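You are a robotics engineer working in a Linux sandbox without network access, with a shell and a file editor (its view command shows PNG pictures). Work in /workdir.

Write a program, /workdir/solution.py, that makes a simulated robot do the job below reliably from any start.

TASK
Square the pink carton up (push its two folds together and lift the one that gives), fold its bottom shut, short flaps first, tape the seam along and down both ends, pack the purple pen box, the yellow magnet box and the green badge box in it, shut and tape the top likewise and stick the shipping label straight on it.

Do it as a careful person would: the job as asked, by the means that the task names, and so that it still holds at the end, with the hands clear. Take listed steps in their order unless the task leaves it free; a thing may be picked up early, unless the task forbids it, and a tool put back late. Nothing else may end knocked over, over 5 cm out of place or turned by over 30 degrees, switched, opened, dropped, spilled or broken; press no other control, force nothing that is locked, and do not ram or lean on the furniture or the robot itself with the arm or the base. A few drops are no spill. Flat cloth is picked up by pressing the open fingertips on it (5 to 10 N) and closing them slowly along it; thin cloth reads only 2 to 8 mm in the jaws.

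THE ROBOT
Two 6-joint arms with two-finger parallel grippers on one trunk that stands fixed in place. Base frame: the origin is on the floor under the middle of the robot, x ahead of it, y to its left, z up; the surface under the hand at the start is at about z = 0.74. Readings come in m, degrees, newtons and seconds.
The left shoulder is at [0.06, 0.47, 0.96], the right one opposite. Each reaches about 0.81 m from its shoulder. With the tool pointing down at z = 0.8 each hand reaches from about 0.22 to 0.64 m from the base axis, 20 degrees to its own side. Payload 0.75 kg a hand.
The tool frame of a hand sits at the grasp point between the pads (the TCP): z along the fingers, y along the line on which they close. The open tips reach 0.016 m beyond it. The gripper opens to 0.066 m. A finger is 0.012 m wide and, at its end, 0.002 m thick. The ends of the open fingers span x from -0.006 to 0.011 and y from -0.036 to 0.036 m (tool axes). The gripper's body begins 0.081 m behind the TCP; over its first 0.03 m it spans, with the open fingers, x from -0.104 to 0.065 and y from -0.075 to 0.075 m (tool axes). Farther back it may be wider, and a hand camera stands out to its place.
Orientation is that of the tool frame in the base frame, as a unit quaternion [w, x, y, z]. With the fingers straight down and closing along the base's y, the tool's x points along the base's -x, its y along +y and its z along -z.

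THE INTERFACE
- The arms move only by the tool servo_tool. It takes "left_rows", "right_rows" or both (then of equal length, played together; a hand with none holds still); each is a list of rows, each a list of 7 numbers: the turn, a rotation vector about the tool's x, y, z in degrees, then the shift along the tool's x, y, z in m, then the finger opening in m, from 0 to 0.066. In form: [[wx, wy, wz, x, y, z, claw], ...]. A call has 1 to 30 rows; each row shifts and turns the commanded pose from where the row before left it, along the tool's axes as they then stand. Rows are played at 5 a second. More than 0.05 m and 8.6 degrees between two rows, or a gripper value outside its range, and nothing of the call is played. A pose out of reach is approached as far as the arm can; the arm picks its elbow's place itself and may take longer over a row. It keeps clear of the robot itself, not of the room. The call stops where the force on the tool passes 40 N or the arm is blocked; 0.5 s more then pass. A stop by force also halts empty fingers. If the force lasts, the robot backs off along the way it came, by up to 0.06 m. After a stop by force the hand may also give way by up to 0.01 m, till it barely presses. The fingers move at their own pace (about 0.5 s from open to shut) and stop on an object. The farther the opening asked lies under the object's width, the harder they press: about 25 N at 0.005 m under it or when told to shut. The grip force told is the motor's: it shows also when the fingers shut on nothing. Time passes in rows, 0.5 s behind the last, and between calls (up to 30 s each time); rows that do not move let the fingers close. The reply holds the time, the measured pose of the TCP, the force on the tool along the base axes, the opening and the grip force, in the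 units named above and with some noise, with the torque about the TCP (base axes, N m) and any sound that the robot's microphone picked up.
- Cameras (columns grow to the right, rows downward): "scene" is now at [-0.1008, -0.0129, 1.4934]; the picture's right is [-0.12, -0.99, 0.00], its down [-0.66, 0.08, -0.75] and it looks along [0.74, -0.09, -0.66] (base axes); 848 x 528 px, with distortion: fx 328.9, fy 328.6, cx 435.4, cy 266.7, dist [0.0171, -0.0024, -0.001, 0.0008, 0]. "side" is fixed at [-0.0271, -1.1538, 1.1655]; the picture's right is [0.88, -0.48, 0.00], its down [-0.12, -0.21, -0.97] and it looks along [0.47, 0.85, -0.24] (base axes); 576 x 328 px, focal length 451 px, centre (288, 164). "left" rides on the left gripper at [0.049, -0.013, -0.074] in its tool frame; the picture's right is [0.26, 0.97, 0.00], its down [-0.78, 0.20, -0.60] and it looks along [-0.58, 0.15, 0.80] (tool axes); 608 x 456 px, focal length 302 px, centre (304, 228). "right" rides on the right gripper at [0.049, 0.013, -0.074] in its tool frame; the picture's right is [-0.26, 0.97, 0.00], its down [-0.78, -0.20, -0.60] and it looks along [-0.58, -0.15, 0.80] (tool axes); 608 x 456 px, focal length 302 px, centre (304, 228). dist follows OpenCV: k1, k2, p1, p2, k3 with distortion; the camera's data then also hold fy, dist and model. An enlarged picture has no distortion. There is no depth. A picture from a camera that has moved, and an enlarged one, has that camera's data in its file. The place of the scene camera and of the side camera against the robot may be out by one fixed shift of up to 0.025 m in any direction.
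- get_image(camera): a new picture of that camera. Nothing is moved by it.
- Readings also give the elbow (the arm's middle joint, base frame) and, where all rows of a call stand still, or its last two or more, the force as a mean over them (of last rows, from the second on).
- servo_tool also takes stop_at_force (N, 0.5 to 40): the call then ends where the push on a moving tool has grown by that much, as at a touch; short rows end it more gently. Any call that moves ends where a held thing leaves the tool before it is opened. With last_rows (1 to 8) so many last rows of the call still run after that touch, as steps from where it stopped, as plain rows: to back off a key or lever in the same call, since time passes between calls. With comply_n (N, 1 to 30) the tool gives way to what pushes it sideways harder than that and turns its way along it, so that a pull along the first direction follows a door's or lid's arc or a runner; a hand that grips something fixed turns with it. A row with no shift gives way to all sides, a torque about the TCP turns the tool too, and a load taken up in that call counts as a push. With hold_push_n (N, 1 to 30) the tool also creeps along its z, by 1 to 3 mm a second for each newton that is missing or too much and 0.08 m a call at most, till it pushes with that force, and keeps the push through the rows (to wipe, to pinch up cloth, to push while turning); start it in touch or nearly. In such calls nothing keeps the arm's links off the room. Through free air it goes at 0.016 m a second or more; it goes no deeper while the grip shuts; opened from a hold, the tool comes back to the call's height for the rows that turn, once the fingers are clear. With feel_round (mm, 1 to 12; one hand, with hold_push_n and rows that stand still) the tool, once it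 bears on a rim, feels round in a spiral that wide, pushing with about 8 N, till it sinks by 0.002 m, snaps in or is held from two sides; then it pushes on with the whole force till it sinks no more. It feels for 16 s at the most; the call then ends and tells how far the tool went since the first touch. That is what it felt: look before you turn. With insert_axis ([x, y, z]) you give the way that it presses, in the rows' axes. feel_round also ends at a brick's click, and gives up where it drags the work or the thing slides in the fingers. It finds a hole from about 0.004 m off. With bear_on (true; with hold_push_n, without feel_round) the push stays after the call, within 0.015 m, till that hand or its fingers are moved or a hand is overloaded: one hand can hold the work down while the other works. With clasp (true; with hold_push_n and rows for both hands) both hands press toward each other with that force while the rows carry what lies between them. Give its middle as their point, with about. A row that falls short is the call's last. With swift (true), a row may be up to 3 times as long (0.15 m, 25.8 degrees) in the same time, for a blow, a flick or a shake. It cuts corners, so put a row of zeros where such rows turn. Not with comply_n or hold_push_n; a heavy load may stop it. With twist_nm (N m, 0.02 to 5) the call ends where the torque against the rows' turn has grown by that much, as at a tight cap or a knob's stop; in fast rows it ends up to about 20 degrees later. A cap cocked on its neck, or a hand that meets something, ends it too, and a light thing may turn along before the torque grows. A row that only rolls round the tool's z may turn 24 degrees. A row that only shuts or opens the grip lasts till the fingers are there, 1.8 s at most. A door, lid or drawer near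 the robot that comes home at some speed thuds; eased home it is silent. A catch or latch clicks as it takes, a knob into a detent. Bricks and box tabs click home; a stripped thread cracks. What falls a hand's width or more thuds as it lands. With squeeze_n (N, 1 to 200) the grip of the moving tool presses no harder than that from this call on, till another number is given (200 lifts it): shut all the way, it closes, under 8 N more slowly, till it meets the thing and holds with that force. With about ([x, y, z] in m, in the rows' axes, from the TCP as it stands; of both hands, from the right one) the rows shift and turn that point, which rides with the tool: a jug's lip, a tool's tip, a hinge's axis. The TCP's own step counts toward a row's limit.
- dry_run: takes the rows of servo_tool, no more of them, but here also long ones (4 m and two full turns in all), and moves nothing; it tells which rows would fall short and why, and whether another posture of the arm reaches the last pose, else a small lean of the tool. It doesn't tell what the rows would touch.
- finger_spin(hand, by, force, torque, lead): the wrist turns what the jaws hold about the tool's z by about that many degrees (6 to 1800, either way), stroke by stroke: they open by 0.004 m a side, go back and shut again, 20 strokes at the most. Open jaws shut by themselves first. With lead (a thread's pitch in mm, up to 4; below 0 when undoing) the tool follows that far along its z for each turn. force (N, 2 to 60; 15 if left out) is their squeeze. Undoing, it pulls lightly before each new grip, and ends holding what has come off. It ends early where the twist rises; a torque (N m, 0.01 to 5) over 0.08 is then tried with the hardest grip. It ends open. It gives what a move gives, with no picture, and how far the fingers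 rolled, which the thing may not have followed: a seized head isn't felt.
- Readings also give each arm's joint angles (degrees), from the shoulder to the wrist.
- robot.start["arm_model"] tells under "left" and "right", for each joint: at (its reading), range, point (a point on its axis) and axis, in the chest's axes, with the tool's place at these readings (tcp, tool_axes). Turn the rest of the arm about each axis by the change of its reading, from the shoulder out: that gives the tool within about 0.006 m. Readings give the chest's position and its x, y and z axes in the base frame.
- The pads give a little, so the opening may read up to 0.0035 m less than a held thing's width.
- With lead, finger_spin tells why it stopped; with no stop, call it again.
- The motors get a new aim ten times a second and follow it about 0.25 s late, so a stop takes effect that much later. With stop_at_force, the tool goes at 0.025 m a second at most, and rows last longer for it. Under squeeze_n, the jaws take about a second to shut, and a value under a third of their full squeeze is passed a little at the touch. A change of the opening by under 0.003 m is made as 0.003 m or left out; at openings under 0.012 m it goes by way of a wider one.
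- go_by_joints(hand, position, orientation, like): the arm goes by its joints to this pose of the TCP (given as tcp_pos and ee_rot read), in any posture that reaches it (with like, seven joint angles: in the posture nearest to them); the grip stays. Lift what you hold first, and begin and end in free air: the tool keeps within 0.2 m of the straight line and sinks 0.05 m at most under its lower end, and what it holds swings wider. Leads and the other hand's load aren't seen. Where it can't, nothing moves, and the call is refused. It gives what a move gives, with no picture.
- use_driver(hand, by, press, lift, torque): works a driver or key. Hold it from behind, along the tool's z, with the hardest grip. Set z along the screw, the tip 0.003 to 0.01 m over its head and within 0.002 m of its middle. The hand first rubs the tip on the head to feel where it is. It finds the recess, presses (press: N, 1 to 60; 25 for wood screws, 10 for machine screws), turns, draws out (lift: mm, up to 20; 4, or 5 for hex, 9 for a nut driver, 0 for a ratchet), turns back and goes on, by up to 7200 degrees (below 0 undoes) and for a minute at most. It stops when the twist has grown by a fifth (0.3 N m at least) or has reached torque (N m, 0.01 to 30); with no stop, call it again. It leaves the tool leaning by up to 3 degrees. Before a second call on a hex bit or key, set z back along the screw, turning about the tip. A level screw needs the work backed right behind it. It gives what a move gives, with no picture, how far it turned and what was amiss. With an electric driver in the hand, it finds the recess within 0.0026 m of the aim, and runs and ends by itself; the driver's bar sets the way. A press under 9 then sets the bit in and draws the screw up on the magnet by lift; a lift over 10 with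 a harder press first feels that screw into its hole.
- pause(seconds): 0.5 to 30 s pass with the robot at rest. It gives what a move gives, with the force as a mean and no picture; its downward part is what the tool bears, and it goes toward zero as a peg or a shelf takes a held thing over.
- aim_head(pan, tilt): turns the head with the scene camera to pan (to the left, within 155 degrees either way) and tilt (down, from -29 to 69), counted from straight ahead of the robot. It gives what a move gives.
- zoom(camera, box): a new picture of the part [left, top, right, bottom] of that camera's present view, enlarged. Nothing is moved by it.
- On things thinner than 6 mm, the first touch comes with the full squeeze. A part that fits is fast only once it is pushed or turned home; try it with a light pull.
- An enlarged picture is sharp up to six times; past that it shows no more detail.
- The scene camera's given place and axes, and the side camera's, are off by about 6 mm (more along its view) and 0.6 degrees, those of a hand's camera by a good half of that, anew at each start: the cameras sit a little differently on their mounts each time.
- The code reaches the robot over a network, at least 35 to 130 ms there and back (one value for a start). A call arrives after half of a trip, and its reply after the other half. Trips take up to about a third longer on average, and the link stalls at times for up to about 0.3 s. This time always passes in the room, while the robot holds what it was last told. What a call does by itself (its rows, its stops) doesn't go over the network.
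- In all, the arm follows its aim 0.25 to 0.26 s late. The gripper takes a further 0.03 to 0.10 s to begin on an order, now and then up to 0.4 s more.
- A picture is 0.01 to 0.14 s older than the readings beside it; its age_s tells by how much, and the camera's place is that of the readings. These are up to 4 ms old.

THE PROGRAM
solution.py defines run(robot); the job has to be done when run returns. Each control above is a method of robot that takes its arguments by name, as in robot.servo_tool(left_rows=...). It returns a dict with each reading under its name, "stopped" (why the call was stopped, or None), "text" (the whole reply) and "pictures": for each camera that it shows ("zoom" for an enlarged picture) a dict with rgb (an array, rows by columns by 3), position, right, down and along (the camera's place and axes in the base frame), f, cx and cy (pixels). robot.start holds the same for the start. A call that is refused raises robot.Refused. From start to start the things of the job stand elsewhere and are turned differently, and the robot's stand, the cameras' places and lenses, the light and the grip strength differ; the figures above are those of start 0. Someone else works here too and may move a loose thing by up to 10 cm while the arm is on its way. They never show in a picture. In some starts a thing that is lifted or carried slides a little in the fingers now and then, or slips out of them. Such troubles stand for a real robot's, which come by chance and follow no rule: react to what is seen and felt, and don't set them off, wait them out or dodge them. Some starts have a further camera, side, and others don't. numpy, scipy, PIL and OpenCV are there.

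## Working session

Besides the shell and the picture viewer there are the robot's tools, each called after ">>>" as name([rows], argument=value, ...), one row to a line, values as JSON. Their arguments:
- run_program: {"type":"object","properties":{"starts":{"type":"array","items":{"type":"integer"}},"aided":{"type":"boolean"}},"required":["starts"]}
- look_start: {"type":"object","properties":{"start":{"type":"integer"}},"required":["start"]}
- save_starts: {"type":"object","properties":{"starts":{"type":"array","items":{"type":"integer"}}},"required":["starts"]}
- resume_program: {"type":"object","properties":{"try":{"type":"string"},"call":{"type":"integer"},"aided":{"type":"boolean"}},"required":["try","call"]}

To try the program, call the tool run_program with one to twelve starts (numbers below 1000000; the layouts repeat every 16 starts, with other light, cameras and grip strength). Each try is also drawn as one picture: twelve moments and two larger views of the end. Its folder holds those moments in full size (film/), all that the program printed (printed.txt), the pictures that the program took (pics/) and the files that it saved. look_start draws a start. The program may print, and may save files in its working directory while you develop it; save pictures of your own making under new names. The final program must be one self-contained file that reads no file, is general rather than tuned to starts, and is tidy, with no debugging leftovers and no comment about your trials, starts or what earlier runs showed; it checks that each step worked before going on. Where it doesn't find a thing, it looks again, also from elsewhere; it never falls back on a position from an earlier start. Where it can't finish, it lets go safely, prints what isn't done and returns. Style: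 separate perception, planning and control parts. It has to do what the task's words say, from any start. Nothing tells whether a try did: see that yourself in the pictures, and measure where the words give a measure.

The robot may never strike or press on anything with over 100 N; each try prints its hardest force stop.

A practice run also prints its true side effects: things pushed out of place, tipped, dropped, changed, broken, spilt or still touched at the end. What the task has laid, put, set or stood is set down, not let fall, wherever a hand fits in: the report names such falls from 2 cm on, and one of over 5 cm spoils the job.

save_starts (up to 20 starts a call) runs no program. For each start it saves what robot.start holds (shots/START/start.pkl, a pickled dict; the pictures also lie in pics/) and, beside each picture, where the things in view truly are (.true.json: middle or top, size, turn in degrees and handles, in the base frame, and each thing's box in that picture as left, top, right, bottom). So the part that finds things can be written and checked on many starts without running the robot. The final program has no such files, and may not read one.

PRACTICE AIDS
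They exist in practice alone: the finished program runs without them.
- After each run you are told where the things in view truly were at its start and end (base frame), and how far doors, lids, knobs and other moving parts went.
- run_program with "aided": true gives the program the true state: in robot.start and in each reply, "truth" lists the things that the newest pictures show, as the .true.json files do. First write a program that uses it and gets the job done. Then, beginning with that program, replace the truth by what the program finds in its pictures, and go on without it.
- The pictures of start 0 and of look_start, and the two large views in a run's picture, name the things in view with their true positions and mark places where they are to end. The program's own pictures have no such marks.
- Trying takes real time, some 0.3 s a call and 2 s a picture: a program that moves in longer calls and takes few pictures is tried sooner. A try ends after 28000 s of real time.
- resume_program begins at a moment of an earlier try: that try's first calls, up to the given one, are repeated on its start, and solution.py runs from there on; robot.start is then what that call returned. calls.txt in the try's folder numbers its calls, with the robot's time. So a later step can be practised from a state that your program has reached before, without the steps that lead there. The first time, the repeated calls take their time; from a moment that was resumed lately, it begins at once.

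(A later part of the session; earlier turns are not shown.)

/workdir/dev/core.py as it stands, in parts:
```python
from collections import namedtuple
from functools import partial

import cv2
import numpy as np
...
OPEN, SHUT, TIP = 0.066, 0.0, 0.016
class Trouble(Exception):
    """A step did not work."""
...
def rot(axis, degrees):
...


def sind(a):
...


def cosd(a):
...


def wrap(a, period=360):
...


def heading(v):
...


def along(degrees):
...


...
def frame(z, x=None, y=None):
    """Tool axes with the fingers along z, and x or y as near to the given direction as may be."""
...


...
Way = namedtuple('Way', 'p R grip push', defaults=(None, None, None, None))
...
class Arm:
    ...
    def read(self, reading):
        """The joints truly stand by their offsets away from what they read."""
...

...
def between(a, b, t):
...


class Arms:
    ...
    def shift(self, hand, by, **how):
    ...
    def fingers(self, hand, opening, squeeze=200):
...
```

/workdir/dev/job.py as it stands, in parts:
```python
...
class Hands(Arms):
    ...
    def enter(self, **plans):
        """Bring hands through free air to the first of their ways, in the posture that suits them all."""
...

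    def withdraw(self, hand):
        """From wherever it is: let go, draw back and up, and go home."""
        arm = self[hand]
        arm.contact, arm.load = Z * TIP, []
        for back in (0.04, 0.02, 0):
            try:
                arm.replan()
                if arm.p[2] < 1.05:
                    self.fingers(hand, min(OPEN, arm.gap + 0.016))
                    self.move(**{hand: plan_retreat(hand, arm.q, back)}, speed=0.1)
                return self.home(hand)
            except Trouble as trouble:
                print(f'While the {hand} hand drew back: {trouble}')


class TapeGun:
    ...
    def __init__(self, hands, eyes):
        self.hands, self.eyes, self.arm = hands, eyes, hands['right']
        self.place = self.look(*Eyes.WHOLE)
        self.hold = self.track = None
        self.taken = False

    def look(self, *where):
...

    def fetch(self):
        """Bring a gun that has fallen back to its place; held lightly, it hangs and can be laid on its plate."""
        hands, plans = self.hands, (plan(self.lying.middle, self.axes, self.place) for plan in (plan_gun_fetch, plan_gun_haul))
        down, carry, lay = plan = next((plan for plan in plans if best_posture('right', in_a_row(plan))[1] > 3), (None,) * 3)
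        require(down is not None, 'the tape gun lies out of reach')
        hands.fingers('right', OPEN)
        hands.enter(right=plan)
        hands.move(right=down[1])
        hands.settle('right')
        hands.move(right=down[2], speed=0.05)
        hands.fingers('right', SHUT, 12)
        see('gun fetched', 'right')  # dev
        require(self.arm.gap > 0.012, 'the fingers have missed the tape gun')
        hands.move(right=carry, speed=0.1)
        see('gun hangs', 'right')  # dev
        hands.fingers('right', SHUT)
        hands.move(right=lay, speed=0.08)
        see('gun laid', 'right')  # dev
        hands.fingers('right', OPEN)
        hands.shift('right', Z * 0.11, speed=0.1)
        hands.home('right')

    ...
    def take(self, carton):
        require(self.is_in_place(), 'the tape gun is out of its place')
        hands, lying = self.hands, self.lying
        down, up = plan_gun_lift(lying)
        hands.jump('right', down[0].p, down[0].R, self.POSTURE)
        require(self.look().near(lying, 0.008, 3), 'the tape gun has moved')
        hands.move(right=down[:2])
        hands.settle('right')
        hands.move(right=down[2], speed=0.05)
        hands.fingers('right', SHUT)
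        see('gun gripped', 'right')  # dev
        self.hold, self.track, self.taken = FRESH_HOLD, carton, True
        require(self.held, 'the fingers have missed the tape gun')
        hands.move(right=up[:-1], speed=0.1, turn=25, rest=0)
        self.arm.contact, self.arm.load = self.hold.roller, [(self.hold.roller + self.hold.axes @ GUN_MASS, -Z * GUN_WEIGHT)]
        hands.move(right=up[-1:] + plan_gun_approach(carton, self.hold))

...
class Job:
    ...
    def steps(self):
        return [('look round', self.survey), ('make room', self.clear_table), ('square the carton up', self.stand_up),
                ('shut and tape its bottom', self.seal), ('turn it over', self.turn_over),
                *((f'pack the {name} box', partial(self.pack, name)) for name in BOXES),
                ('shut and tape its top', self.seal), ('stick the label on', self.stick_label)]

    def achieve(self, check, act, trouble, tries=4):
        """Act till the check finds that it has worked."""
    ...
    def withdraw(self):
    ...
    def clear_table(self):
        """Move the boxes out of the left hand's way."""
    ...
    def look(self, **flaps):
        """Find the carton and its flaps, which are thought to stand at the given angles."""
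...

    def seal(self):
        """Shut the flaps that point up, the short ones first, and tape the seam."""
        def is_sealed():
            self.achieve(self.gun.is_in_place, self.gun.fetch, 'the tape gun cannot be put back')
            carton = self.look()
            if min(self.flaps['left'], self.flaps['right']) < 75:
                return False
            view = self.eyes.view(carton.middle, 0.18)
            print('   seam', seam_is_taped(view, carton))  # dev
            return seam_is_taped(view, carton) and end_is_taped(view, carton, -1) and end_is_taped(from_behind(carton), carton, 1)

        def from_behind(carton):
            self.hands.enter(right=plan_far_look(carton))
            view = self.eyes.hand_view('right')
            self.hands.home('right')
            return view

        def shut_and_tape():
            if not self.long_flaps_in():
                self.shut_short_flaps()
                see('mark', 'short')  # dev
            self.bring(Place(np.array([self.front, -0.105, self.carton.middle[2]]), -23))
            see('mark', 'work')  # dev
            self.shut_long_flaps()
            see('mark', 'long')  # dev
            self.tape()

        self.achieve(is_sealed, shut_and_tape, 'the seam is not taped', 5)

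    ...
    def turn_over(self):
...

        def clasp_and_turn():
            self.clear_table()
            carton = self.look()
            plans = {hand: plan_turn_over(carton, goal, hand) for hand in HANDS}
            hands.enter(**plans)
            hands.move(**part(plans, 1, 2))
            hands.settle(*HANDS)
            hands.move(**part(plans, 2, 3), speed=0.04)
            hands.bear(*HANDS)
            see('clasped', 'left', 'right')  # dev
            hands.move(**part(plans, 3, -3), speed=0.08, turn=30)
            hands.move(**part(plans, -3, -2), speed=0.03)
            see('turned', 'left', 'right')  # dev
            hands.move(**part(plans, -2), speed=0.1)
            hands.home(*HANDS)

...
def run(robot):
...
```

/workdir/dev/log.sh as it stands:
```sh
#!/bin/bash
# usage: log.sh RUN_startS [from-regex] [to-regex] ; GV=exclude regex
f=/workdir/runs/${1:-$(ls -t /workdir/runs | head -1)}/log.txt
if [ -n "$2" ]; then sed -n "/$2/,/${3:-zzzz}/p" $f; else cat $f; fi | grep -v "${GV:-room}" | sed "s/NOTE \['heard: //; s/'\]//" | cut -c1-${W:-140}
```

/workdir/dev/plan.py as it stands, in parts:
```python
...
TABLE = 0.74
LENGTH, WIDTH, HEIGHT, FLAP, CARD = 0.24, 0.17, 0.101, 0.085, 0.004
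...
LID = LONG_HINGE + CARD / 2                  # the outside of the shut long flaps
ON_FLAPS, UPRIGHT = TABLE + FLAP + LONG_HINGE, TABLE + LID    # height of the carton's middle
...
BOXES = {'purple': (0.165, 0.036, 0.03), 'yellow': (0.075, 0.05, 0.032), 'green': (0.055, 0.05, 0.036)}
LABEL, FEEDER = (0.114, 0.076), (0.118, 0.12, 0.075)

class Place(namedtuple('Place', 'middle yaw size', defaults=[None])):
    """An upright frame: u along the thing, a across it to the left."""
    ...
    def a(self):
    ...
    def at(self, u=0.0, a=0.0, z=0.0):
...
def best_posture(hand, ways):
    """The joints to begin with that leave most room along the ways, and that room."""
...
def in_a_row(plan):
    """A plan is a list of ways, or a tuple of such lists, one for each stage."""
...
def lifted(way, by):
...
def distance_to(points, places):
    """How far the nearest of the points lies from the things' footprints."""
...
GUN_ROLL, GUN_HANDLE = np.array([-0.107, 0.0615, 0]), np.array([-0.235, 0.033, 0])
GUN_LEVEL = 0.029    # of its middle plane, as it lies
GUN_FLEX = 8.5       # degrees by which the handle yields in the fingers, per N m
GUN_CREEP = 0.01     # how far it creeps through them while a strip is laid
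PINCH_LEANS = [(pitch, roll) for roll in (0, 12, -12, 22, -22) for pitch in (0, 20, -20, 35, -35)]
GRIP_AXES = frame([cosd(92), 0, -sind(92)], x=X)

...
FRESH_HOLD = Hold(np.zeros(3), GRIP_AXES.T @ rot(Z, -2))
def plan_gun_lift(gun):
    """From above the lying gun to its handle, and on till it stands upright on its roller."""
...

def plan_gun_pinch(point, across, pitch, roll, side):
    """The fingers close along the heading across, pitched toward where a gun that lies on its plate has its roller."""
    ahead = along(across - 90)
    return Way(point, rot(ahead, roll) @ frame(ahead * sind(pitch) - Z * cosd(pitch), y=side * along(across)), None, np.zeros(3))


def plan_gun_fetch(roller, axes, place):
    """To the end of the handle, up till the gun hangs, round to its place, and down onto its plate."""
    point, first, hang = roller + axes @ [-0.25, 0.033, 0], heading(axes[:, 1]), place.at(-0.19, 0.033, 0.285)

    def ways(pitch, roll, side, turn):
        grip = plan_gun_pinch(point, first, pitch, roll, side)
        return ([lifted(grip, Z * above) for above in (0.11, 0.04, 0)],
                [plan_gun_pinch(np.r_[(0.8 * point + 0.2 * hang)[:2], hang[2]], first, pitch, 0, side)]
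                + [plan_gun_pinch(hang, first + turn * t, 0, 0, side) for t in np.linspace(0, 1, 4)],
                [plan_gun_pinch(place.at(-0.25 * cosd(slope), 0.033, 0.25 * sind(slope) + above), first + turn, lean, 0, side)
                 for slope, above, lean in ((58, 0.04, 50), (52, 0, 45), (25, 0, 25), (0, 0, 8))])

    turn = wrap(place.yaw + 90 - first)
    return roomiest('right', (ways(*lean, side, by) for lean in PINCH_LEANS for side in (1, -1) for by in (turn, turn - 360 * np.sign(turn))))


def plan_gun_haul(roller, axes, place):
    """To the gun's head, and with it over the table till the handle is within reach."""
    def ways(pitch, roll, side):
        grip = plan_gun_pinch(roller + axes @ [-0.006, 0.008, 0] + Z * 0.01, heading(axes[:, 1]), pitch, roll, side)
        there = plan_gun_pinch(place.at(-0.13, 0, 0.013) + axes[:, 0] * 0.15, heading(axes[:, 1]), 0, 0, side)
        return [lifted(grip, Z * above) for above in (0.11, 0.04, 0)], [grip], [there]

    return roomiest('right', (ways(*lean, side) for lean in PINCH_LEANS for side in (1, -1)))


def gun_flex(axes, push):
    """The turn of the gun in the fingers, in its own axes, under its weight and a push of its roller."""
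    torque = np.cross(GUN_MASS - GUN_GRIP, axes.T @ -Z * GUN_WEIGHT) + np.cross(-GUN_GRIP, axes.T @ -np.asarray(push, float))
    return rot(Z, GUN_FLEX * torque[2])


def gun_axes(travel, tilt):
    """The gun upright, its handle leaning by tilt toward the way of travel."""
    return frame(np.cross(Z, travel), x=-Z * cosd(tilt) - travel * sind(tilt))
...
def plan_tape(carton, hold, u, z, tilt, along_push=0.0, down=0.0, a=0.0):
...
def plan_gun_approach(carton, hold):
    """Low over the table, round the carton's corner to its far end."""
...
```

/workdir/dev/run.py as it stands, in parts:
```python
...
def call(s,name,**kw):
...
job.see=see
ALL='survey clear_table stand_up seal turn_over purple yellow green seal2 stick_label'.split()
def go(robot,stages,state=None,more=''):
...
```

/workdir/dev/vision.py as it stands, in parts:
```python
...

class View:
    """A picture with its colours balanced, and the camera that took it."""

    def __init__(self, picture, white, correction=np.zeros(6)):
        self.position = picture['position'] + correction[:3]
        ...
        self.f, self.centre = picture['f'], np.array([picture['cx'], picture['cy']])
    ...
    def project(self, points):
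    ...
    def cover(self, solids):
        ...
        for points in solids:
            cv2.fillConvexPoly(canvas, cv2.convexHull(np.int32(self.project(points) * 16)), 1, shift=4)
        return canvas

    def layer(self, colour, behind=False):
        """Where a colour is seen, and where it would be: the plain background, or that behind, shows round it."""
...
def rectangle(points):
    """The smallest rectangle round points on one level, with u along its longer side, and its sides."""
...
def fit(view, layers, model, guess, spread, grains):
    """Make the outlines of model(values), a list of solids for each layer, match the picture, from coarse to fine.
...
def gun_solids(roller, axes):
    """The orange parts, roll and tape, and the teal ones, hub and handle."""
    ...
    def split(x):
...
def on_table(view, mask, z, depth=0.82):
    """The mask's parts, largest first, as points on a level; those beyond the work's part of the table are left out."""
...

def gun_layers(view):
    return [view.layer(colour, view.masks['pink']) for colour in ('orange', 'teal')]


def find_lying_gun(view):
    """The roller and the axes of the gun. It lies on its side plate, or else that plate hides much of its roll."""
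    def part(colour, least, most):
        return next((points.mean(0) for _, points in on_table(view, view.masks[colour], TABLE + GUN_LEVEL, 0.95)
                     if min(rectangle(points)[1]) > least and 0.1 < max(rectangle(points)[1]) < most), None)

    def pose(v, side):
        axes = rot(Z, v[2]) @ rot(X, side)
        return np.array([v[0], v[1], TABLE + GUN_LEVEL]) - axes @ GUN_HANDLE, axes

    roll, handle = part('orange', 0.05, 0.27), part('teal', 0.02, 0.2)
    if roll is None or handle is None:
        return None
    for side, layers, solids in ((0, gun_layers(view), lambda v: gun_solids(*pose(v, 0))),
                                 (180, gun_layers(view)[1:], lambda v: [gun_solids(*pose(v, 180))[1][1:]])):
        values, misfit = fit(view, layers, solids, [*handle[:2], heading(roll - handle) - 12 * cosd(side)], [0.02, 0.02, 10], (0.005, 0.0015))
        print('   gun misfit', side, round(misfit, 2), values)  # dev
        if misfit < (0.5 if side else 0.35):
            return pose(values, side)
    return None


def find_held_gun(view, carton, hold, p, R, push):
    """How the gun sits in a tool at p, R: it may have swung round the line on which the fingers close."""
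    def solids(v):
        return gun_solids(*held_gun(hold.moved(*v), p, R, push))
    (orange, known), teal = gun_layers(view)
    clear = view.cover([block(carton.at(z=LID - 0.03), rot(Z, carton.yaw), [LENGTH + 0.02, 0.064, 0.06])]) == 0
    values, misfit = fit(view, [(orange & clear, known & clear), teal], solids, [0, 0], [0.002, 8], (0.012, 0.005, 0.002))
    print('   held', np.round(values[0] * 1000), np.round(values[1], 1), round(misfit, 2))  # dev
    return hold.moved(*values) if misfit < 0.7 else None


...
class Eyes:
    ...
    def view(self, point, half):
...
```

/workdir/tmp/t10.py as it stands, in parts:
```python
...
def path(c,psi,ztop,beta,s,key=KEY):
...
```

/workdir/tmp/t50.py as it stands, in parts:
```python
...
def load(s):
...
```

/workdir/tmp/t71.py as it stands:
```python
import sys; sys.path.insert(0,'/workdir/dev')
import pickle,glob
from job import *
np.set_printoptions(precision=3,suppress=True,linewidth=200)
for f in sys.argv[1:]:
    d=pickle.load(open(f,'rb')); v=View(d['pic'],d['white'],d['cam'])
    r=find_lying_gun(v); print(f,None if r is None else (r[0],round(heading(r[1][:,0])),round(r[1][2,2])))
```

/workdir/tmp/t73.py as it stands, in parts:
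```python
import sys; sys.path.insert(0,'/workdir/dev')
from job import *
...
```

View /workdir/tmp/s.png

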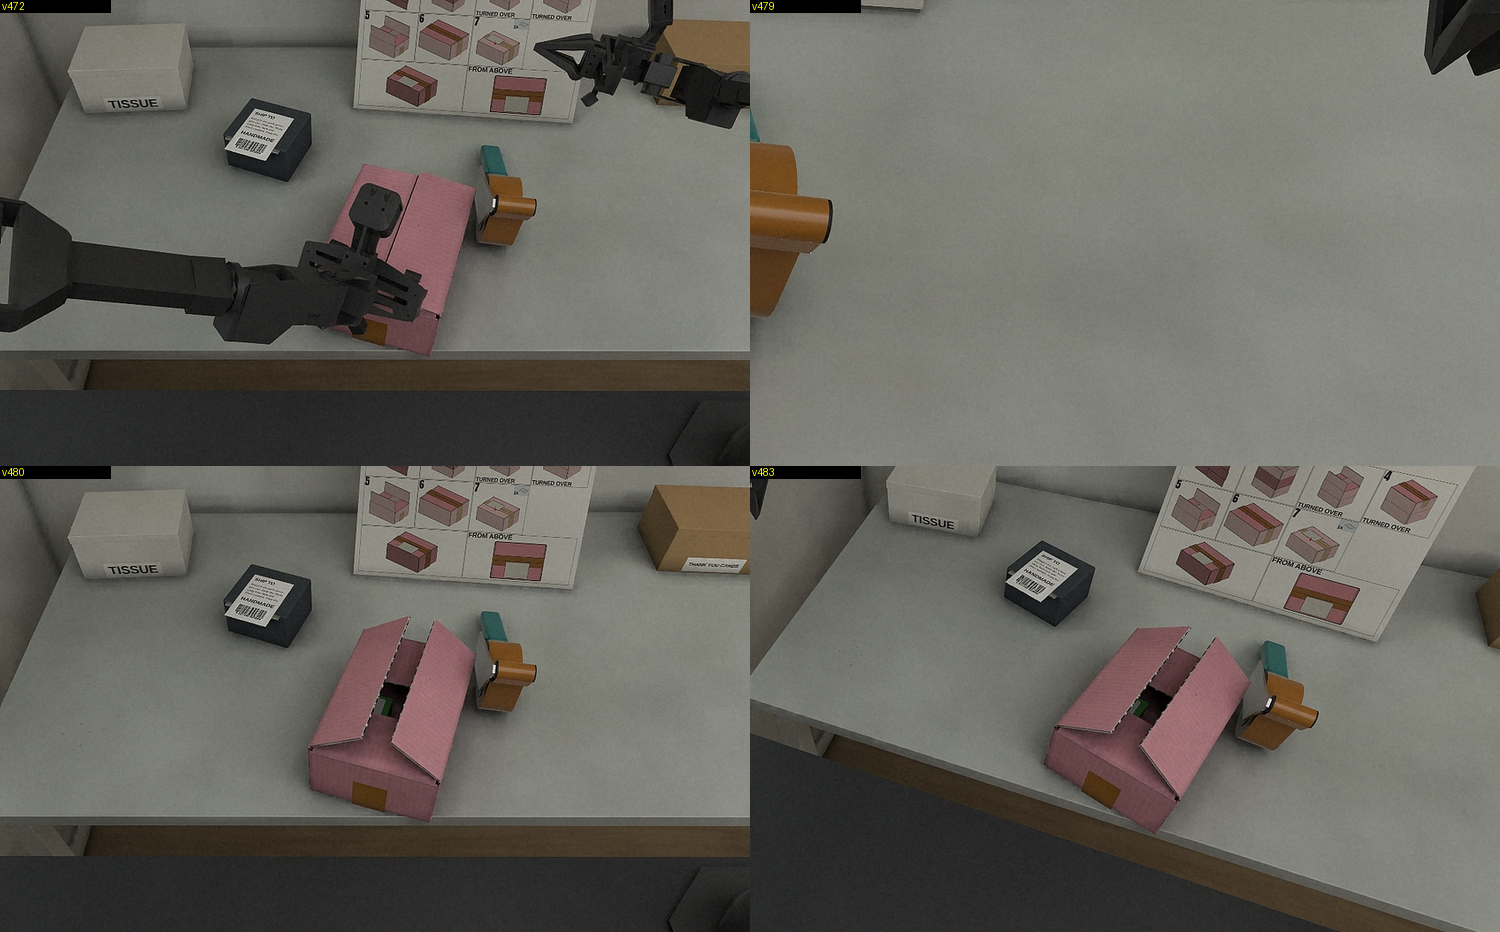

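```bash
cd /workdir; cat > tmp/t74.py <<'E'
import sys; sys.path.insert(0,'/workdir/dev')
import pickle,glob
from job import *
d=pickle.load(open('runs/104_start32/v424.pkl','rb')); v=View(d['pic'],d['white'],d['cam'])
r,ax=np.array([0.877,-0.554,0.769]),rot(Z,-43.5)@rot(X,180)
xs=np.arange(-.31,.04,.0004); ys=np.arange(-.05,.14,.0004)
P=r+np.stack(np.broadcast_arrays(xs[None],ys[:,None],np.full((1,1),-.028)),-1)@ax.T
im=cv2.remap(d['pic']['rgb'],np.float32(v.project(P)),None,cv2.INTER_CUBIC)
im=np.uint8(np.clip(im*1.6,0,255))
for x in np.arange(-.3,.03,.05): c=int((x+.31)/.0004); cv2.line(im,(c,0),(c,999),(255,255,0),1); cv2.putText(im,'%d'%round(x*1000),(c+2,12),0,.4,(255,0,0))
for y in (0,.05,.1): c=int((y+.05)/.0004); cv2.line(im,(0,c),(999,c),(255,255,0),1); cv2.putText(im,'%d'%round(y*1000),(2,c-2),0,.4,(255,0,0))
cv2.imwrite('tmp/a.png',im[...,::-1])
E
python3 tmp/t74.py
```

```text
(no output)
```

View /workdir/tmp/a.png

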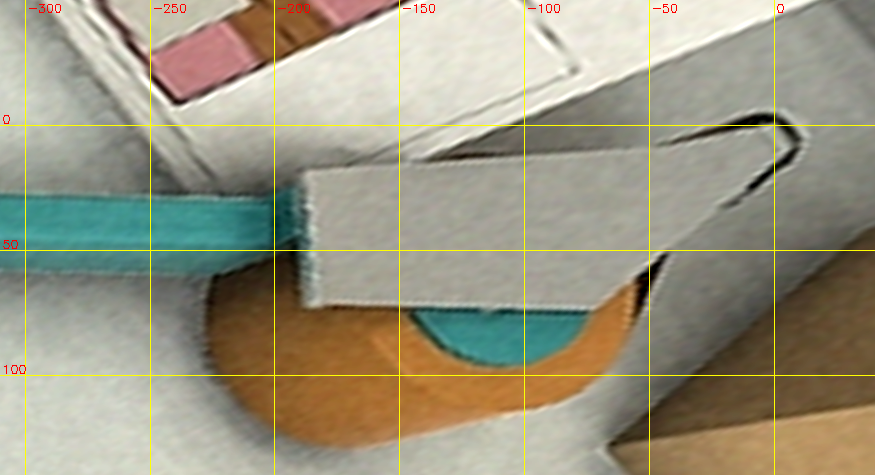

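```bash
cd /workdir; python3 - <<'E'
def sub(f,a,b):
    s=open(f).read(); assert s.count(a)==1,(f,a,s.count(a)); open(f,'w').write(s.replace(a,b))
V='dev/vision.py'; J='dev/job.py'; P='dev/plan.py'
sub(V,'''class View:
''','''class Screen(np.ndarray):
    """The corners of a solid that hides those before it in a list."""


class View:
''')
sub(V,"np.int32(self.project(points) * 16)), 1, shift=4)","np.int32(self.project(points) * 16)), int(not isinstance(points, Screen)), shift=4)")
s=open(V).read(); a=s.index("def gun_layers(view):"); b=s.index("def find_held_gun(")
s=s[:a]+'''def find_lying_gun(view):
    """The roller and the axes of the gun: on its side plate as a rule, but after a fall on any of its sides."""
    level, layers = TABLE + GUN_LEVEL, [view.layer('orange'), view.layer('teal')]
    handle = next((points.mean(0) for _, points in on_table(view, view.masks['teal'], level, 0.95)), None)
    rolls = [points.mean(0) for _, points in on_table(view, view.masks['orange'], level, 0.95) if min(rectangle(points)[1]) > 0.04]
    if handle is None or not rolls:
        return None
    roll = min(rolls, key=lambda roll: np.linalg.norm(roll - handle))

    def pose(x, y, yaw, rise=0, turn=0):
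        axes = rot(Z, yaw) @ rot(Y, -rise) @ rot(X, turn)
        lowest = np.vstack(sum(gun_solids(np.zeros(3), axes), []))[:, 2].min()
        return np.r_[[x, y] - (axes @ GUN_ROLL)[:2], TABLE + 0.004 * cosd(turn) ** 2 - lowest], axes

    def solids(values):
        roller, axes = pose(*values)
        plate = (roller + GUN_PLATE @ axes.T).view(Screen)
        return [layer + [plate] * int((view.position - plate[0]) @ axes[:, 2] < 0) for layer in gun_solids(roller, axes)]

    spread, yaw = [0.03, 0.03, 15, 3, 10], heading(roll - handle)
    values, misfit = fit(view, layers, solids, [*roll[:2], yaw - 12], spread[:3], (0.005, 0.0015))
    print('   gun misfit', round(misfit, 2), values)  # dev
    if misfit > 0.25:
        rough = [fit(view, layers, solids, [*roll[:2], yaw + more, *rest], spread, (0.012, 0.005)) for rest in GUN_RESTS for more in (0, 25, -25, 180)]
        values, misfit = fit(view, layers, solids, min(rough, key=lambda result: result[1])[0], spread, (0.003, 0.0015))
        print('   gun misfit', [round(r[1], 2) for r in rough], round(misfit, 2), values)  # dev
    return pose(*values) if misfit < 0.35 else None


'''+s[b:]
s=s.replace("    (orange, known), teal = gun_layers(view)\n","    (orange, known), teal = (view.layer(colour, view.masks['pink']) for colour in ('orange', 'teal'))\n")
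open(V,'w').write(s)
sub(P,"GUN_LEVEL = 0.029    # of its middle plane, as it lies\n",'''GUN_PLATE = np.array([[x, y, -0.028] for x, y in ((-0.185, 0.016), (-0.185, 0.07), (-0.073, 0.07), (0.003, 0.006), (-0.003, -0.004))])
GUN_RESTS = ((0, 0), (0, 180), (22, -90), (6, 90))    # rise of the roller's end and turn about the handle
GUN_LEVEL = 0.029    # of its middle plane, as it lies
''')
E
sed -i 's/round(r\[1\]\[2,2\])/np.round(r[1][2],2)/' tmp/t71.py; time python3 tmp/t71.py runs/104_start32/v42[3-4].pkl runs/106_start32/v{472,480,483,486,487,488}.pkl runs/103_start32/v{208,210,727}.pkl 2>&1 | cut -c1-200
```

```text
   gun misfit 0.43 [  0.769  -0.512 -57.295]
   gun misfit [np.float32(0.41), np.float32(1.21), np.float32(1.14), np.float32(1.01), np.float32(0.08), np.float32(0.09), np.float32(1.0), np.float32(1.31), np.float32(0.54), np.float32(0.6), np.floa
runs/104_start32/v423.pkl (array([ 0.866, -0.547,  0.791]), -43, array([ 0.03, -0.18, -0.98]))
   gun misfit 0.76 [  0.746  -0.538 -70.435]
   gun misfit [np.float32(0.71), np.float32(0.86), np.float32(0.73), np.float32(0.95), np.float32(0.33), np.float32(0.27), np.float32(1.15), np.float32(0.85), np.float32(0.5), np.float32(0.99), np.flo
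runs/104_start32/v424.pkl (array([ 0.872, -0.549,  0.779]), -43, array([ 0.01, -0.09, -1.  ]))
   gun misfit 0.63 [   0.505   -0.274 -200.058]
   gun misfit [np.float32(0.64), np.float32(0.61), np.float32(0.63), np.float32(0.81), np.float32(1.18), np.float32(1.18), np.float32(1.28), np.float32(0.81), np.float32(0.39), np.float32(1.26), np.fl
runs/106_start32/v472.pkl (array([ 0.403, -0.251,  0.893]), 171, array([ 0.37, -0.93, -0.05]))
   gun misfit 0.62 [   0.507   -0.274 -200.104]
   gun misfit [np.float32(0.64), np.float32(0.78), np.float32(0.63), np.float32(0.81), np.float32(1.19), np.float32(1.15), np.float32(1.25), np.float32(1.43), np.float32(0.39), np.float32(1.25), np.fl
runs/106_start32/v480.pkl (array([ 0.403, -0.251,  0.892]), 170, array([ 0.37, -0.93, -0.06]))
   gun misfit 0.63 [   0.509   -0.28  -197.613]
   gun misfit [np.float32(0.71), np.float32(0.84), np.float32(0.63), np.float32(0.84), np.float32(1.23), np.float32(1.26), np.float32(1.26), np.float32(1.16), np.float32(1.31), np.float32(1.33), np.fl
runs/106_start32/v483.pkl (array([ 0.404, -0.251,  0.894]), 171, array([ 0.38, -0.92, -0.04]))
   gun misfit 0.61 [   0.505   -0.271 -200.958]
   gun misfit [np.float32(0.62), np.float32(0.76), np.float32(0.61), np.float32(0.85), np.float32(1.16), np.float32(1.1), np.float32(1.22), np.float32(1.08), np.float32(0.33), np.float32(0.47), np.flo
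runs/106_start32/v486.pkl (array([ 0.402, -0.252,  0.893]), 171, array([ 0.38, -0.93, -0.05]))
runs/106_start32/v487.pkl None
   gun misfit 0.82 [ 0.471 -0.223 94.621]
   gun misfit [np.float32(0.23), np.float32(0.22), np.float32(0.81), np.float32(0.69), np.float32(0.83), np.float32(1.6), np.float32(0.97), np.float32(0.73), np.float32(0.79), np.float32(0.2), np.floa
runs/106_start32/v488.pkl (array([ 0.397, -0.277,  0.884]), 170, array([ 0.29, -0.96,  0.01]))
   gun misfit 0.17 [ 0.517 -0.494  9.116]
runs/103_start32/v208.pkl (array([ 0.632, -0.538,  0.769]), 9, array([0., 0., 1.]))
   gun misfit 0.17 [ 0.517 -0.494  9.077]
runs/103_start32/v210.pkl (array([ 0.633, -0.538,  0.769]), 9, array([0., 0., 1.]))
   gun misfit 0.21 [ 0.584 -0.481  8.308]
runs/103_start32/v727.pkl (array([ 0.699, -0.526,  0.769]), 8, array([0., 0., 1.]))
real	0m39.197s
user	0m41.688s
sys	0m0.119s
```

```bash
cd /workdir; python3 - <<'E'
def sub(f,a,b):
    s=open(f).read(); assert s.count(a)==1,(f,a,s.count(a)); open(f,'w').write(s.replace(a,b))
V='dev/vision.py'; J='dev/job.py'; P='dev/plan.py'
s=open(V).read(); a=s.index("    def pose(x, y, yaw, rise=0, turn=0):"); b=s.index("def find_held_gun(")
s=s[:a]+'''    def matched(rise, turn, yaw):
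        resting = rot(Y, -rise) @ rot(X, turn)
        height = TABLE + 0.004 * cosd(turn) ** 2 - np.vstack(sum(gun_solids(np.zeros(3), resting), []))[:, 2].min()

        def pose(v):
            axes = rot(Z, v[2]) @ resting
            return np.r_[v[:2] - (axes @ GUN_ROLL)[:2], height], axes

        def solids(v):
            roller, axes = pose(v)
            plate = (roller + GUN_PLATE @ axes.T).view(Screen)
            return [layer + [plate] * int((view.position - plate[0]) @ axes[:, 2] < 0) for layer in gun_solids(roller, axes)]

        values, misfit = fit(view, layers, solids, [*roll[:2], yaw], [0.03, 0.03, 15], (0.012, 0.005, 0.0015))
        return misfit, pose(values)

    results = []
    for more in (0, 25, -25, 180):
        for rise, turn in GUN_RESTS:
            if not any(misfit < 0.25 for misfit, _ in results):
                results.append(matched(rise, turn, heading(roll - handle) - 12 * cosd(turn) + more))
    print('   gun misfit', [round(float(r[0]), 2) for r in results])  # dev
    misfit, gun = min(results, key=lambda result: result[0])
    return gun if misfit < 0.42 else None


'''+s[b:]
open(V,'w').write(s)
s=open(P).read(); a=s.index("def plan_gun_pinch("); b=s.index("def gun_flex(")
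s=s[:a]+'''def plan_gun_pinch(point, across, pitch, roll, side):
    """The fingers close along the heading across, pitched toward where a gun that lies on its plate has its roller."""
    ahead = along(across - 90)
    return Way(point, rot(ahead, roll) @ frame(ahead * sind(pitch) - Z * cosd(pitch), y=side * along(across)), None, np.zeros(3))


def plan_gun_fetches(roller, axes, place):
    """Plans for a fallen gun, the best first: each has the ways down to it, those to carry it and those to lay it down."""
    on_edge = abs(axes[2, 1]) > abs(axes[2, 2])
    across, ahead = heading(axes[:, 2 if on_edge else 1]), along(heading(axes[:, 0]))
    handle, head, clearing = roller + axes @ [-0.25, 0.033, 0], roller + axes @ [-0.008, 0.008, 0], place.at(-0.19, 0.033)

    def hang_and_lay(grip, side, turn):
        hanging = clearing + Z * 0.285
        return ([grip._replace(p=np.r_[(0.8 * handle + 0.2 * hanging)[:2], hanging[2]])]
                + [plan_gun_pinch(hanging, across + turn * t, 0, 0, side) for t in np.linspace(0, 1, 4)],
                [plan_gun_pinch(place.at(-0.25 * cosd(slope), 0.033, 0.25 * sind(slope) + above), across + turn, lean, 0, side)
                 for slope, above, lean in ((58, 0.04, 50), (52, 0, 45), (25, 0, 25), (0, 0, 8))])

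    def tip_over(grip, side, turn):
        there = clearing - rot(Z, turn) @ ahead * 0.1 + Z * 0.015
        return ([lifted(grip, Z * 0.01), plan_gun_pinch(there + along(across + turn) * 0.03, across + turn, 0, 0, side)],
                [plan_gun_pinch(there, across + turn, 0, 48, side)])

    def haul(grip, side, turn):
        return [grip], [plan_gun_pinch(np.r_[(clearing + ahead * 0.12)[:2], grip.p[2] + 0.003], across, 0, 0, side)]

    home = wrap(place.yaw + 90 - across)
    by_handle = (handle, tip_over, (0, 50, -50)) if on_edge else (handle, hang_and_lay, (home, home - 360 * np.sign(home)))
    for point, move, turns in (by_handle, (head + Z * 0.008, haul, (0,))):
        for roll, pitch, side, turn in product((0, 12, -12, 22, -22), (0, 20, -20, 35, -35), (1, -1), turns):
            grip = plan_gun_pinch(point, across, pitch, roll, side)
            yield [lifted(grip, Z * above) for above in (0.11, 0.04, 0)], *move(grip, side, turn)


def choose_gun_fetch(roller, axes, place, carton):
    """The first plan that the right arm reaches with the hand clear of the carton."""
    for plan in plan_gun_fetches(roller, axes, place):
        grip = plan[0][-1]
        low = [point for point in grip.p + HAND_SHAPE @ grip.R.T if point[2] < carton.middle[2] + LID + FLAP / 2]
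        if distance_to(np.array(low), [carton]) > 0.005 and best_posture('right', in_a_row(plan))[1] > 6:
            return plan
    raise Trouble('the tape gun lies out of reach')


'''+s[b:]
s=s.replace("PINCH_LEANS = [(pitch, roll) for roll in (0, 12, -12, 22, -22) for pitch in (0, 20, -20, 35, -35)]\n","")
s=s.replace("LABEL, FEEDER = ","HAND_SHAPE = np.array([[0, s * 0.036, TIP] for s in (-1, 1)] + [[0, s * 0.076, -0.08] for s in (-1, 1)] + [[0.064, 0, -0.07], [-0.104, 0, -0.09]])\nLABEL, FEEDER = ")
open(P,'w').write(s)
sub('dev/core.py',"from functools import partial\n","from functools import partial\nfrom itertools import product\n")
s=open(J).read(); a=s.index("    def fetch(self):"); b=s.index("        hands.fingers('right', OPEN)\n        hands.enter(right=plan)")
s=s[:a]+'''    def fetch(self):
        """Bring a gun that has fallen back toward its place; held lightly, it hangs and can be laid on its plate."""
        hands = self.hands
        down, carry, lay = plan = choose_gun_fetch(self.lying.middle, self.axes, self.place, self.carton)
'''+s[b:]
s=s.replace('''        hands.fingers('right', OPEN)
        hands.shift('right', Z * 0.11, speed=0.1)
        hands.home('right')
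''','''        hands.withdraw('right', OPEN)
''')
s=s.replace('''    def withdraw(self, hand):
        """From wherever it is: let go, draw back and up, and go home."""''','''    def withdraw(self, hand, wider=0.016):
        """From wherever it is: let go, draw back and up, and go home."""''').replace("min(OPEN, arm.gap + 0.016)","min(OPEN, arm.gap + wider)")
s=s.replace("self.hold = self.track = None\n","self.hold = self.carton = self.track = None\n").replace("self.hold, self.track, self.taken = FRESH_HOLD, carton, True","self.hold, self.carton, self.track, self.taken = FRESH_HOLD, carton, carton, True")
s=s.replace('''            self.achieve(self.gun.is_in_place, self.gun.fetch, 'the tape gun cannot be put back')
            carton = self.look()
''','''            carton = self.look()
''').replace('''        def shut_and_tape():
''','''        def shut_and_tape():
            self.tidy_gun()
''').replace('''    def seal(self):
''','''    def tidy_gun(self):
        self.achieve(self.gun.is_in_place, lambda: self.gun.fetch(self.look()), 'the tape gun cannot be brought to its place', 6)

    def seal(self):
''').replace("def fetch(self):","def fetch(self, carton):").replace("self.place, self.carton)\n        hands.fingers('right', OPEN)","self.place, carton)\n        hands.fingers('right', OPEN)")
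s=s.replace("self.hold = self.carton = self.track = None\n","self.hold = self.track = None\n").replace("self.hold, self.carton, self.track, self.taken = FRESH_HOLD, carton, carton, True","self.hold, self.track, self.taken = FRESH_HOLD, carton, True")
s=s.replace("('shut and tape its top', self.seal), ('stick the label on', self.stick_label)]","('shut and tape its top', self.seal), ('stick the label on', self.stick_label), ('put the tape gun back', self.tidy_gun)]")
s=s.replace('''        def clasp_and_turn():
            self.clear_table()
''','''        def clasp_and_turn():
            self.tidy_gun()
            self.clear_table()
''')
open(J,'w').write(s)
sub('dev/run.py',"seal2 stick_label'.split()","seal2 stick_label tidy_gun'.split()")
E
cat > tmp/t72.py <<'E'
import sys,time; sys.path.insert(0,'/workdir/dev')
from job import *
place=Place(np.array([.635,-.537,.769]),9.3); carton=Place(np.array([.4,-.1,UPRIGHT]),-20,(.248,.178))
rng=np.random.default_rng(0)
cases=[((.403,-.251),171,2)]+[((rng.uniform(.5,.7),rng.uniform(-.6,-.28)),rng.uniform(-180,180),rng.choice(4)) for _ in range(24)]
for (x,y),yaw,k in cases:
    rise,turn=GUN_RESTS[k]; ax=rot(Z,yaw)@rot(Y,-rise)@rot(X,turn); r=np.array([x,y,(.769,.769,.893,.752)[k]]); t=time.time()
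    try: p=choose_gun_fetch(r,ax,place,carton); res=[len(q) for q in p],np.round(p[0][-1].R[:,2],2)
    except Trouble: res=None
    print(np.round(r[:2],2),round(yaw),k,'handle',np.round((r+ax@[-.25,.033,0]),2),res,'%.1fs'%(time.time()-t))
E
python3 tmp/t72.py; time python3 tmp/t71.py runs/104_start32/v42[3-4].pkl runs/106_start32/v{472,480,483,488}.pkl runs/103_start32/v{208,727}.pkl 2>&1 | cut -c1-200
```

```text
[ 0.4  -0.25] 171 2 handle [ 0.62 -0.29  0.77] ([3, 2, 1], array([ 0.34, -0.05, -0.94])) 0.1s
[ 0.63 -0.51] -165 0 handle [ 0.88 -0.48  0.77] ([3, 1, 1], array([ 0.,  0., -1.])) 0.1s
[ 0.66 -0.31] 38 0 handle [ 0.45 -0.44  0.77] ([3, 5, 4], array([ 0.,  0., -1.])) 0.0s
[ 0.65 -0.43] 157 1 handle [ 0.89 -0.49  0.77] ([3, 1, 1], array([ 0.31, -0.14, -0.94])) 0.1s
[ 0.5  -0.33] -168 3 handle [ 0.75 -0.27  0.76] ([3, 1, 1], array([ 0.,  0., -1.])) 0.1s
[ 0.65 -0.54] 131 0 handle [ 0.78 -0.75  0.77] ([3, 1, 1], array([ 0.22, -0.26, -0.94])) 0.1s
[ 0.56 -0.46] -170 2 handle [ 0.78 -0.43  0.77] ([3, 1, 1], array([ 0.,  0., -1.])) 0.1s
[ 0.52 -0.39] 53 1 handle [ 0.4  -0.6   0.77] ([3, 5, 4], array([ 0.,  0., -1.])) 0.0s
[ 0.58 -0.28] 173 2 handle [ 0.79 -0.31  0.77] ([3, 1, 1], array([ 0.34, -0.04, -0.94])) 0.1s
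[ 0.64 -0.39] 68 2 handle [ 0.55 -0.6   0.77] ([3, 2, 1], array([ 0.,  0., -1.])) 0.0s
[ 0.53 -0.37] 9 1 handle [ 0.29 -0.44  0.77] ([3, 5, 4], array([ 0.,  0., -1.])) 0.0s
[ 0.56 -0.44] 140 0 handle [ 0.73 -0.63  0.77] ([3, 5, 4], array([ 0.55, -0.24, -0.8 ])) 0.1s
[ 0.57 -0.42] -64 3 handle [ 0.46 -0.19  0.76] ([3, 1, 1], array([ 0.,  0., -1.])) 0.0s
[ 0.62 -0.49] -39 1 handle [ 0.4  -0.36  0.77] ([3, 5, 4], array([ 0.,  0., -1.])) 0.0s
[ 0.55 -0.4 ] -150 3 handle [ 0.76 -0.27  0.76] ([3, 1, 1], array([ 0.,  0., -1.])) 0.0s
[ 0.67 -0.35] -94 3 handle [ 0.68 -0.1   0.76] ([3, 1, 1], array([ 0.21, -0.01, -0.98])) 0.0s
[ 0.51 -0.49] -126 3 handle [ 0.66 -0.29  0.76] ([3, 2, 1], array([ 0.2 ,  0.28, -0.94])) 0.0s
[ 0.59 -0.35] -97 3 handle [ 0.62 -0.09  0.76] ([3, 1, 1], array([ 0.,  0., -1.])) 0.1s
[ 0.58 -0.54] -147 0 handle [ 0.81 -0.43  0.77] ([3, 1, 1], array([ 0.,  0., -1.])) 0.1s
[ 0.62 -0.5 ] 62 3 handle [ 0.5  -0.73  0.76] ([3, 2, 1], array([ 0.,  0., -1.])) 0.0s
[ 0.69 -0.48] -142 0 handle [ 0.91 -0.36  0.77] ([3, 1, 1], array([ 0.45,  0.35, -0.82])) 0.1s
[ 0.63 -0.3 ] -21 1 handle [ 0.38 -0.24  0.77] ([3, 5, 4], array([ 0.14,  0.35, -0.93])) 0.1s
[ 0.6  -0.46] 43 3 handle [ 0.42 -0.64  0.76] ([3, 2, 1], array([ 0.,  0., -1.])) 0.0s
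[ 0.7 -0.3] -14 3 handle [ 0.45 -0.23  0.76] ([3, 1, 1], array([ 0.56, -0.14, -0.82])) 0.0s
[ 0.6  -0.43] 103 3 handle [ 0.66 -0.68  0.76] ([3, 2, 1], array([ 0.27, -0.29, -0.92])) 0.1s
   gun misfit [0.43, 0.12]
runs/104_start32/v423.pkl (array([ 0.872, -0.55 ,  0.769]), -43, array([ 0.,  0., -1.]))
   gun misfit [0.76, 0.32, 0.96, 0.81, 0.97, 0.24]
runs/104_start32/v424.pkl (array([ 0.873, -0.556,  0.769]), -44, array([ 0.,  0., -1.]))
   gun misfit [0.63, 0.93, 0.39, 0.71, 0.63, 0.89, 0.29, 0.68, 0.65, 1.1, 0.38, 0.76, 0.83, 1.26, 1.07, 0.99]
runs/106_start32/v472.pkl (array([ 0.404, -0.251,  0.892]), 171, array([ 0.37, -0.93,  0.  ]))
   gun misfit [0.64, 0.92, 0.39, 0.72, 0.91, 0.89, 0.3, 0.82, 0.65, 1.14, 0.38, 0.75, 0.8, 1.32, 1.07, 1.0]
runs/106_start32/v480.pkl (array([ 0.404, -0.251,  0.892]), 171, array([ 0.37, -0.93,  0.  ]))
   gun misfit [0.64, 0.9, 0.38, 0.71, 0.84, 1.27, 1.37, 0.81, 0.66, 1.1, 0.38, 0.71, 0.84, 1.16, 1.08, 1.03]
runs/106_start32/v483.pkl (array([ 0.407, -0.251,  0.892]), 171, array([ 0.37, -0.93,  0.  ]))
   gun misfit [0.82, 1.73, 0.62, 0.88, 0.22]
runs/106_start32/v488.pkl (array([ 0.433, -0.173,  0.769]), 152, array([0., 0., 1.]))
   gun misfit [0.17]
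runs/103_start32/v208.pkl (array([ 0.632, -0.537,  0.769]), 9, array([0., 0., 1.]))
   gun misfit [0.21]
runs/103_start32/v727.pkl (array([ 0.699, -0.525,  0.769]), 8, array([0., 0., 1.]))
real	0m10.234s
user	0m17.058s
sys	0m0.069s
```

```bash
cd /workdir; cat > solution.py <<'E'
import sys; sys.path.insert(0,'/workdir/dev')
from run import *
def drops(j):
    j.withdraw(); j.tidy_gun(); h=j.hands
    for k,share in ((0,1),(1,0.5),(1,1),(2,0.6),(3,1),(4,1)):
        g=j.gun; c=j.look(); move=h.move
        ways=plan_gun_lift(g.lying)[1][-1:]+plan_gun_approach(c,FRESH_HOLD)+[plan_tape(c,FRESH_HOLD,0.162,-0.044,-15)]
        old=job.plan_gun_approach; job.plan_gun_approach=lambda *a:[]
        try:
            g.take(c)
            if k: h.move(right=ways[1:k]+[between(ways[k-1],ways[k],share)])
            h.fingers('right',OPEN); h.call('pause',seconds=2)
        except Trouble as e: print('slip',e)
        job.plan_gun_approach=old; g.hold=None
        print('DROP',k,share); j.withdraw(); j.eyes.view(*j.eyes.WHOLE); j.tidy_gun()
def run(robot): go(robot,[drops],'/workdir/runs/103_start32/long2.pkl','')
E
sed -i "s/print('   gun misfit', \[round(float(r\[0\]), 2) for r in results\])/print('   gun misfit', [round(float(r[0]), 2) for r in results][-6:], np.round(min(results, key=lambda r: r[0])[1][0], 3), np.round(min(results, key=lambda r: r[0])[1][1][2], 1))/" dev/vision.py
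```

```text
(no output)
```

>>> resume_program(try="103_start32", call=422, aided=true)

```text
start 32: the program ran to its end; ended at 834 s after 51 calls; force stops 0; side effects: none; picture: runs/107_start32/film.png
truly, at the start (base frame, m): pink carton middle [0.484, -0.11, 0.742], turned -94.0 degrees; purple pen box middle [0.449, 0.227, 0.755], turned 104.0 degrees; pink carton inside top [0.44, -0.107, 0.828], turned -94.0 degrees; yellow magnet box middle [0.347, 0.117, 0.756], turned 147.0 degrees; green badge box middle [0.484, 0.087, 0.758], turned -165.0 degrees; shipping label middle [0.653, 0.113, 0.815], turned -112.0 degrees; pink carton front bottom flap middle [0.39, -0.104, 0.742], turned to 0.0 degrees (shut 90.0, open 0.0); pink carton left bottom flap middle [0.397, -0.069, 0.749], turned to 0.0 degrees (shut 90.0, open 0.0); pink carton back bottom flap middle [0.379, -0.274, 0.752], turned to 0.0 degrees (shut 90.0, open 0.0); pink carton right bottom flap middle [0.381, -0.309, 0.745], turned to -0.0 degrees (shut 90.0, open 0.0); pink carton left wall middle [0.486, -0.075, 0.749], turned to 2.0 degrees (shut 90.0, open 0.0); pink carton back wall middle [0.473, -0.28, 0.752], turned to 178.0 degrees (shut 90.0, open 0.0); pink carton right wall middle [0.47, -0.315, 0.745], turned to 2.0 degrees (shut 90.0, open 0.0); pink carton left top flap middle [0.576, -0.081, 0.749], turned to 0.0 degrees (shut 90.0, open 0.0); pink carton front top flap middle [0.578, -0.117, 0.742], turned to 0.0 degrees (shut 90.0, open 0.0); pink carton back top flap middle [0.566, -0.286, 0.752], turned to 0.0 degrees (shut 90.0, open 0.0)
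truly, at the end (base frame, m): pink carton middle [0.383, -0.185, 0.792], turned 160.0 degrees; green badge box middle [0.442, -0.072, 0.764], turned 161.0 degrees; shipping label middle [0.653, 0.113, 0.815], turned -112.0 degrees; pink carton front top flap middle [0.395, -0.152, 0.869], turned to 53.4 degrees (shut 90.0, open 0.0)
truly, parts that move: pink carton front bottom flap turns from 90 (shut) to 0 (open) degrees: 0 at the start, 0 to 90 on the way, 90 at the end; pink carton left bottom flap turns from 90 (shut) to 0 (open) degrees: 0 at the start, 0 to 89.8 on the way, 89.8 at the end; pink carton back bottom flap turns from 90 (shut) to 0 (open) degrees: 0 at the start, 0 to 0 on the way, 0 at the end; pink carton right bottom flap turns from 90 (shut) to 0 (open) degrees: -0 at the start, -0 to -0 on the way, -0 at the end; pink carton left wall turns from 90 (shut) to 0 (open) degrees: 2 at the start, 2 to 87.8 on the way, 87.8 at the end; pink carton back wall turns from 90 (shut) to 0 (open) degrees: 178 at the start, 92.2 to 178 on the way, 92.2 at the end; pink carton right wall turns from 90 (shut) to 0 (open) degrees: 2 at the start, 2 to 87.8 on the way, 87.8 at the end; pink carton left top flap turns from 90 (shut) to 0 (open) degrees: 0 at the start, 0 to 96.3 on the way, 96.3 at the end
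/workdir/dev/cart.py:17: UserWarning: Optimal rotation is not uniquely or poorly defined for the given sets of vectors.
  R=Rot.align_vectors(B-B.mean(0),A-A.mean(0))[0].as_matrix(); c=B.mean(0)-R@A.mean(0)
TROUBLE drops the tape gun is not to be seen
```

```bash
cd /workdir; dev/log.sh | grep -v "true  \|carton \[" | head -90
```

```text
   gun misfit [0.43, 0.13] [ 0.873 -0.551  0.769] [ 0.  0. -1.]
   gun fetched   R [ 668 -406  749] miss [-5  0 -5] F [-1  0  1] gap 22.6 call 436
   gun hangs     R [ 437 -535 1030] miss [-4  1 -8] F [ 0  0 -6] gap 22.0 call 438
   gun laid      R [ 386 -544  756] miss [2 0 3] F [-5  2 12] gap 21.7 call 440
   gun misfit [0.18] [ 0.645 -0.547  0.769] [0. 0. 1.]
   gun misfit [0.18] [ 0.645 -0.547  0.769] [0. 0. 1.]
   gun misfit [0.18] [ 0.645 -0.548  0.769] [0. 0. 1.]
   gun gripped   R [ 441 -533  749] miss [-1 -1  0] F [ 1 -1  3] gap 22.6 call 452
DROP 0 1
TROUBLE drops the tape gun is not to be seen
```

```bash
cd /workdir; python3 dev/sheet.py 2 750 $(ls runs/107_start32/pics/*.png | tail -10 | head -4)
```

```text
(no output)
```

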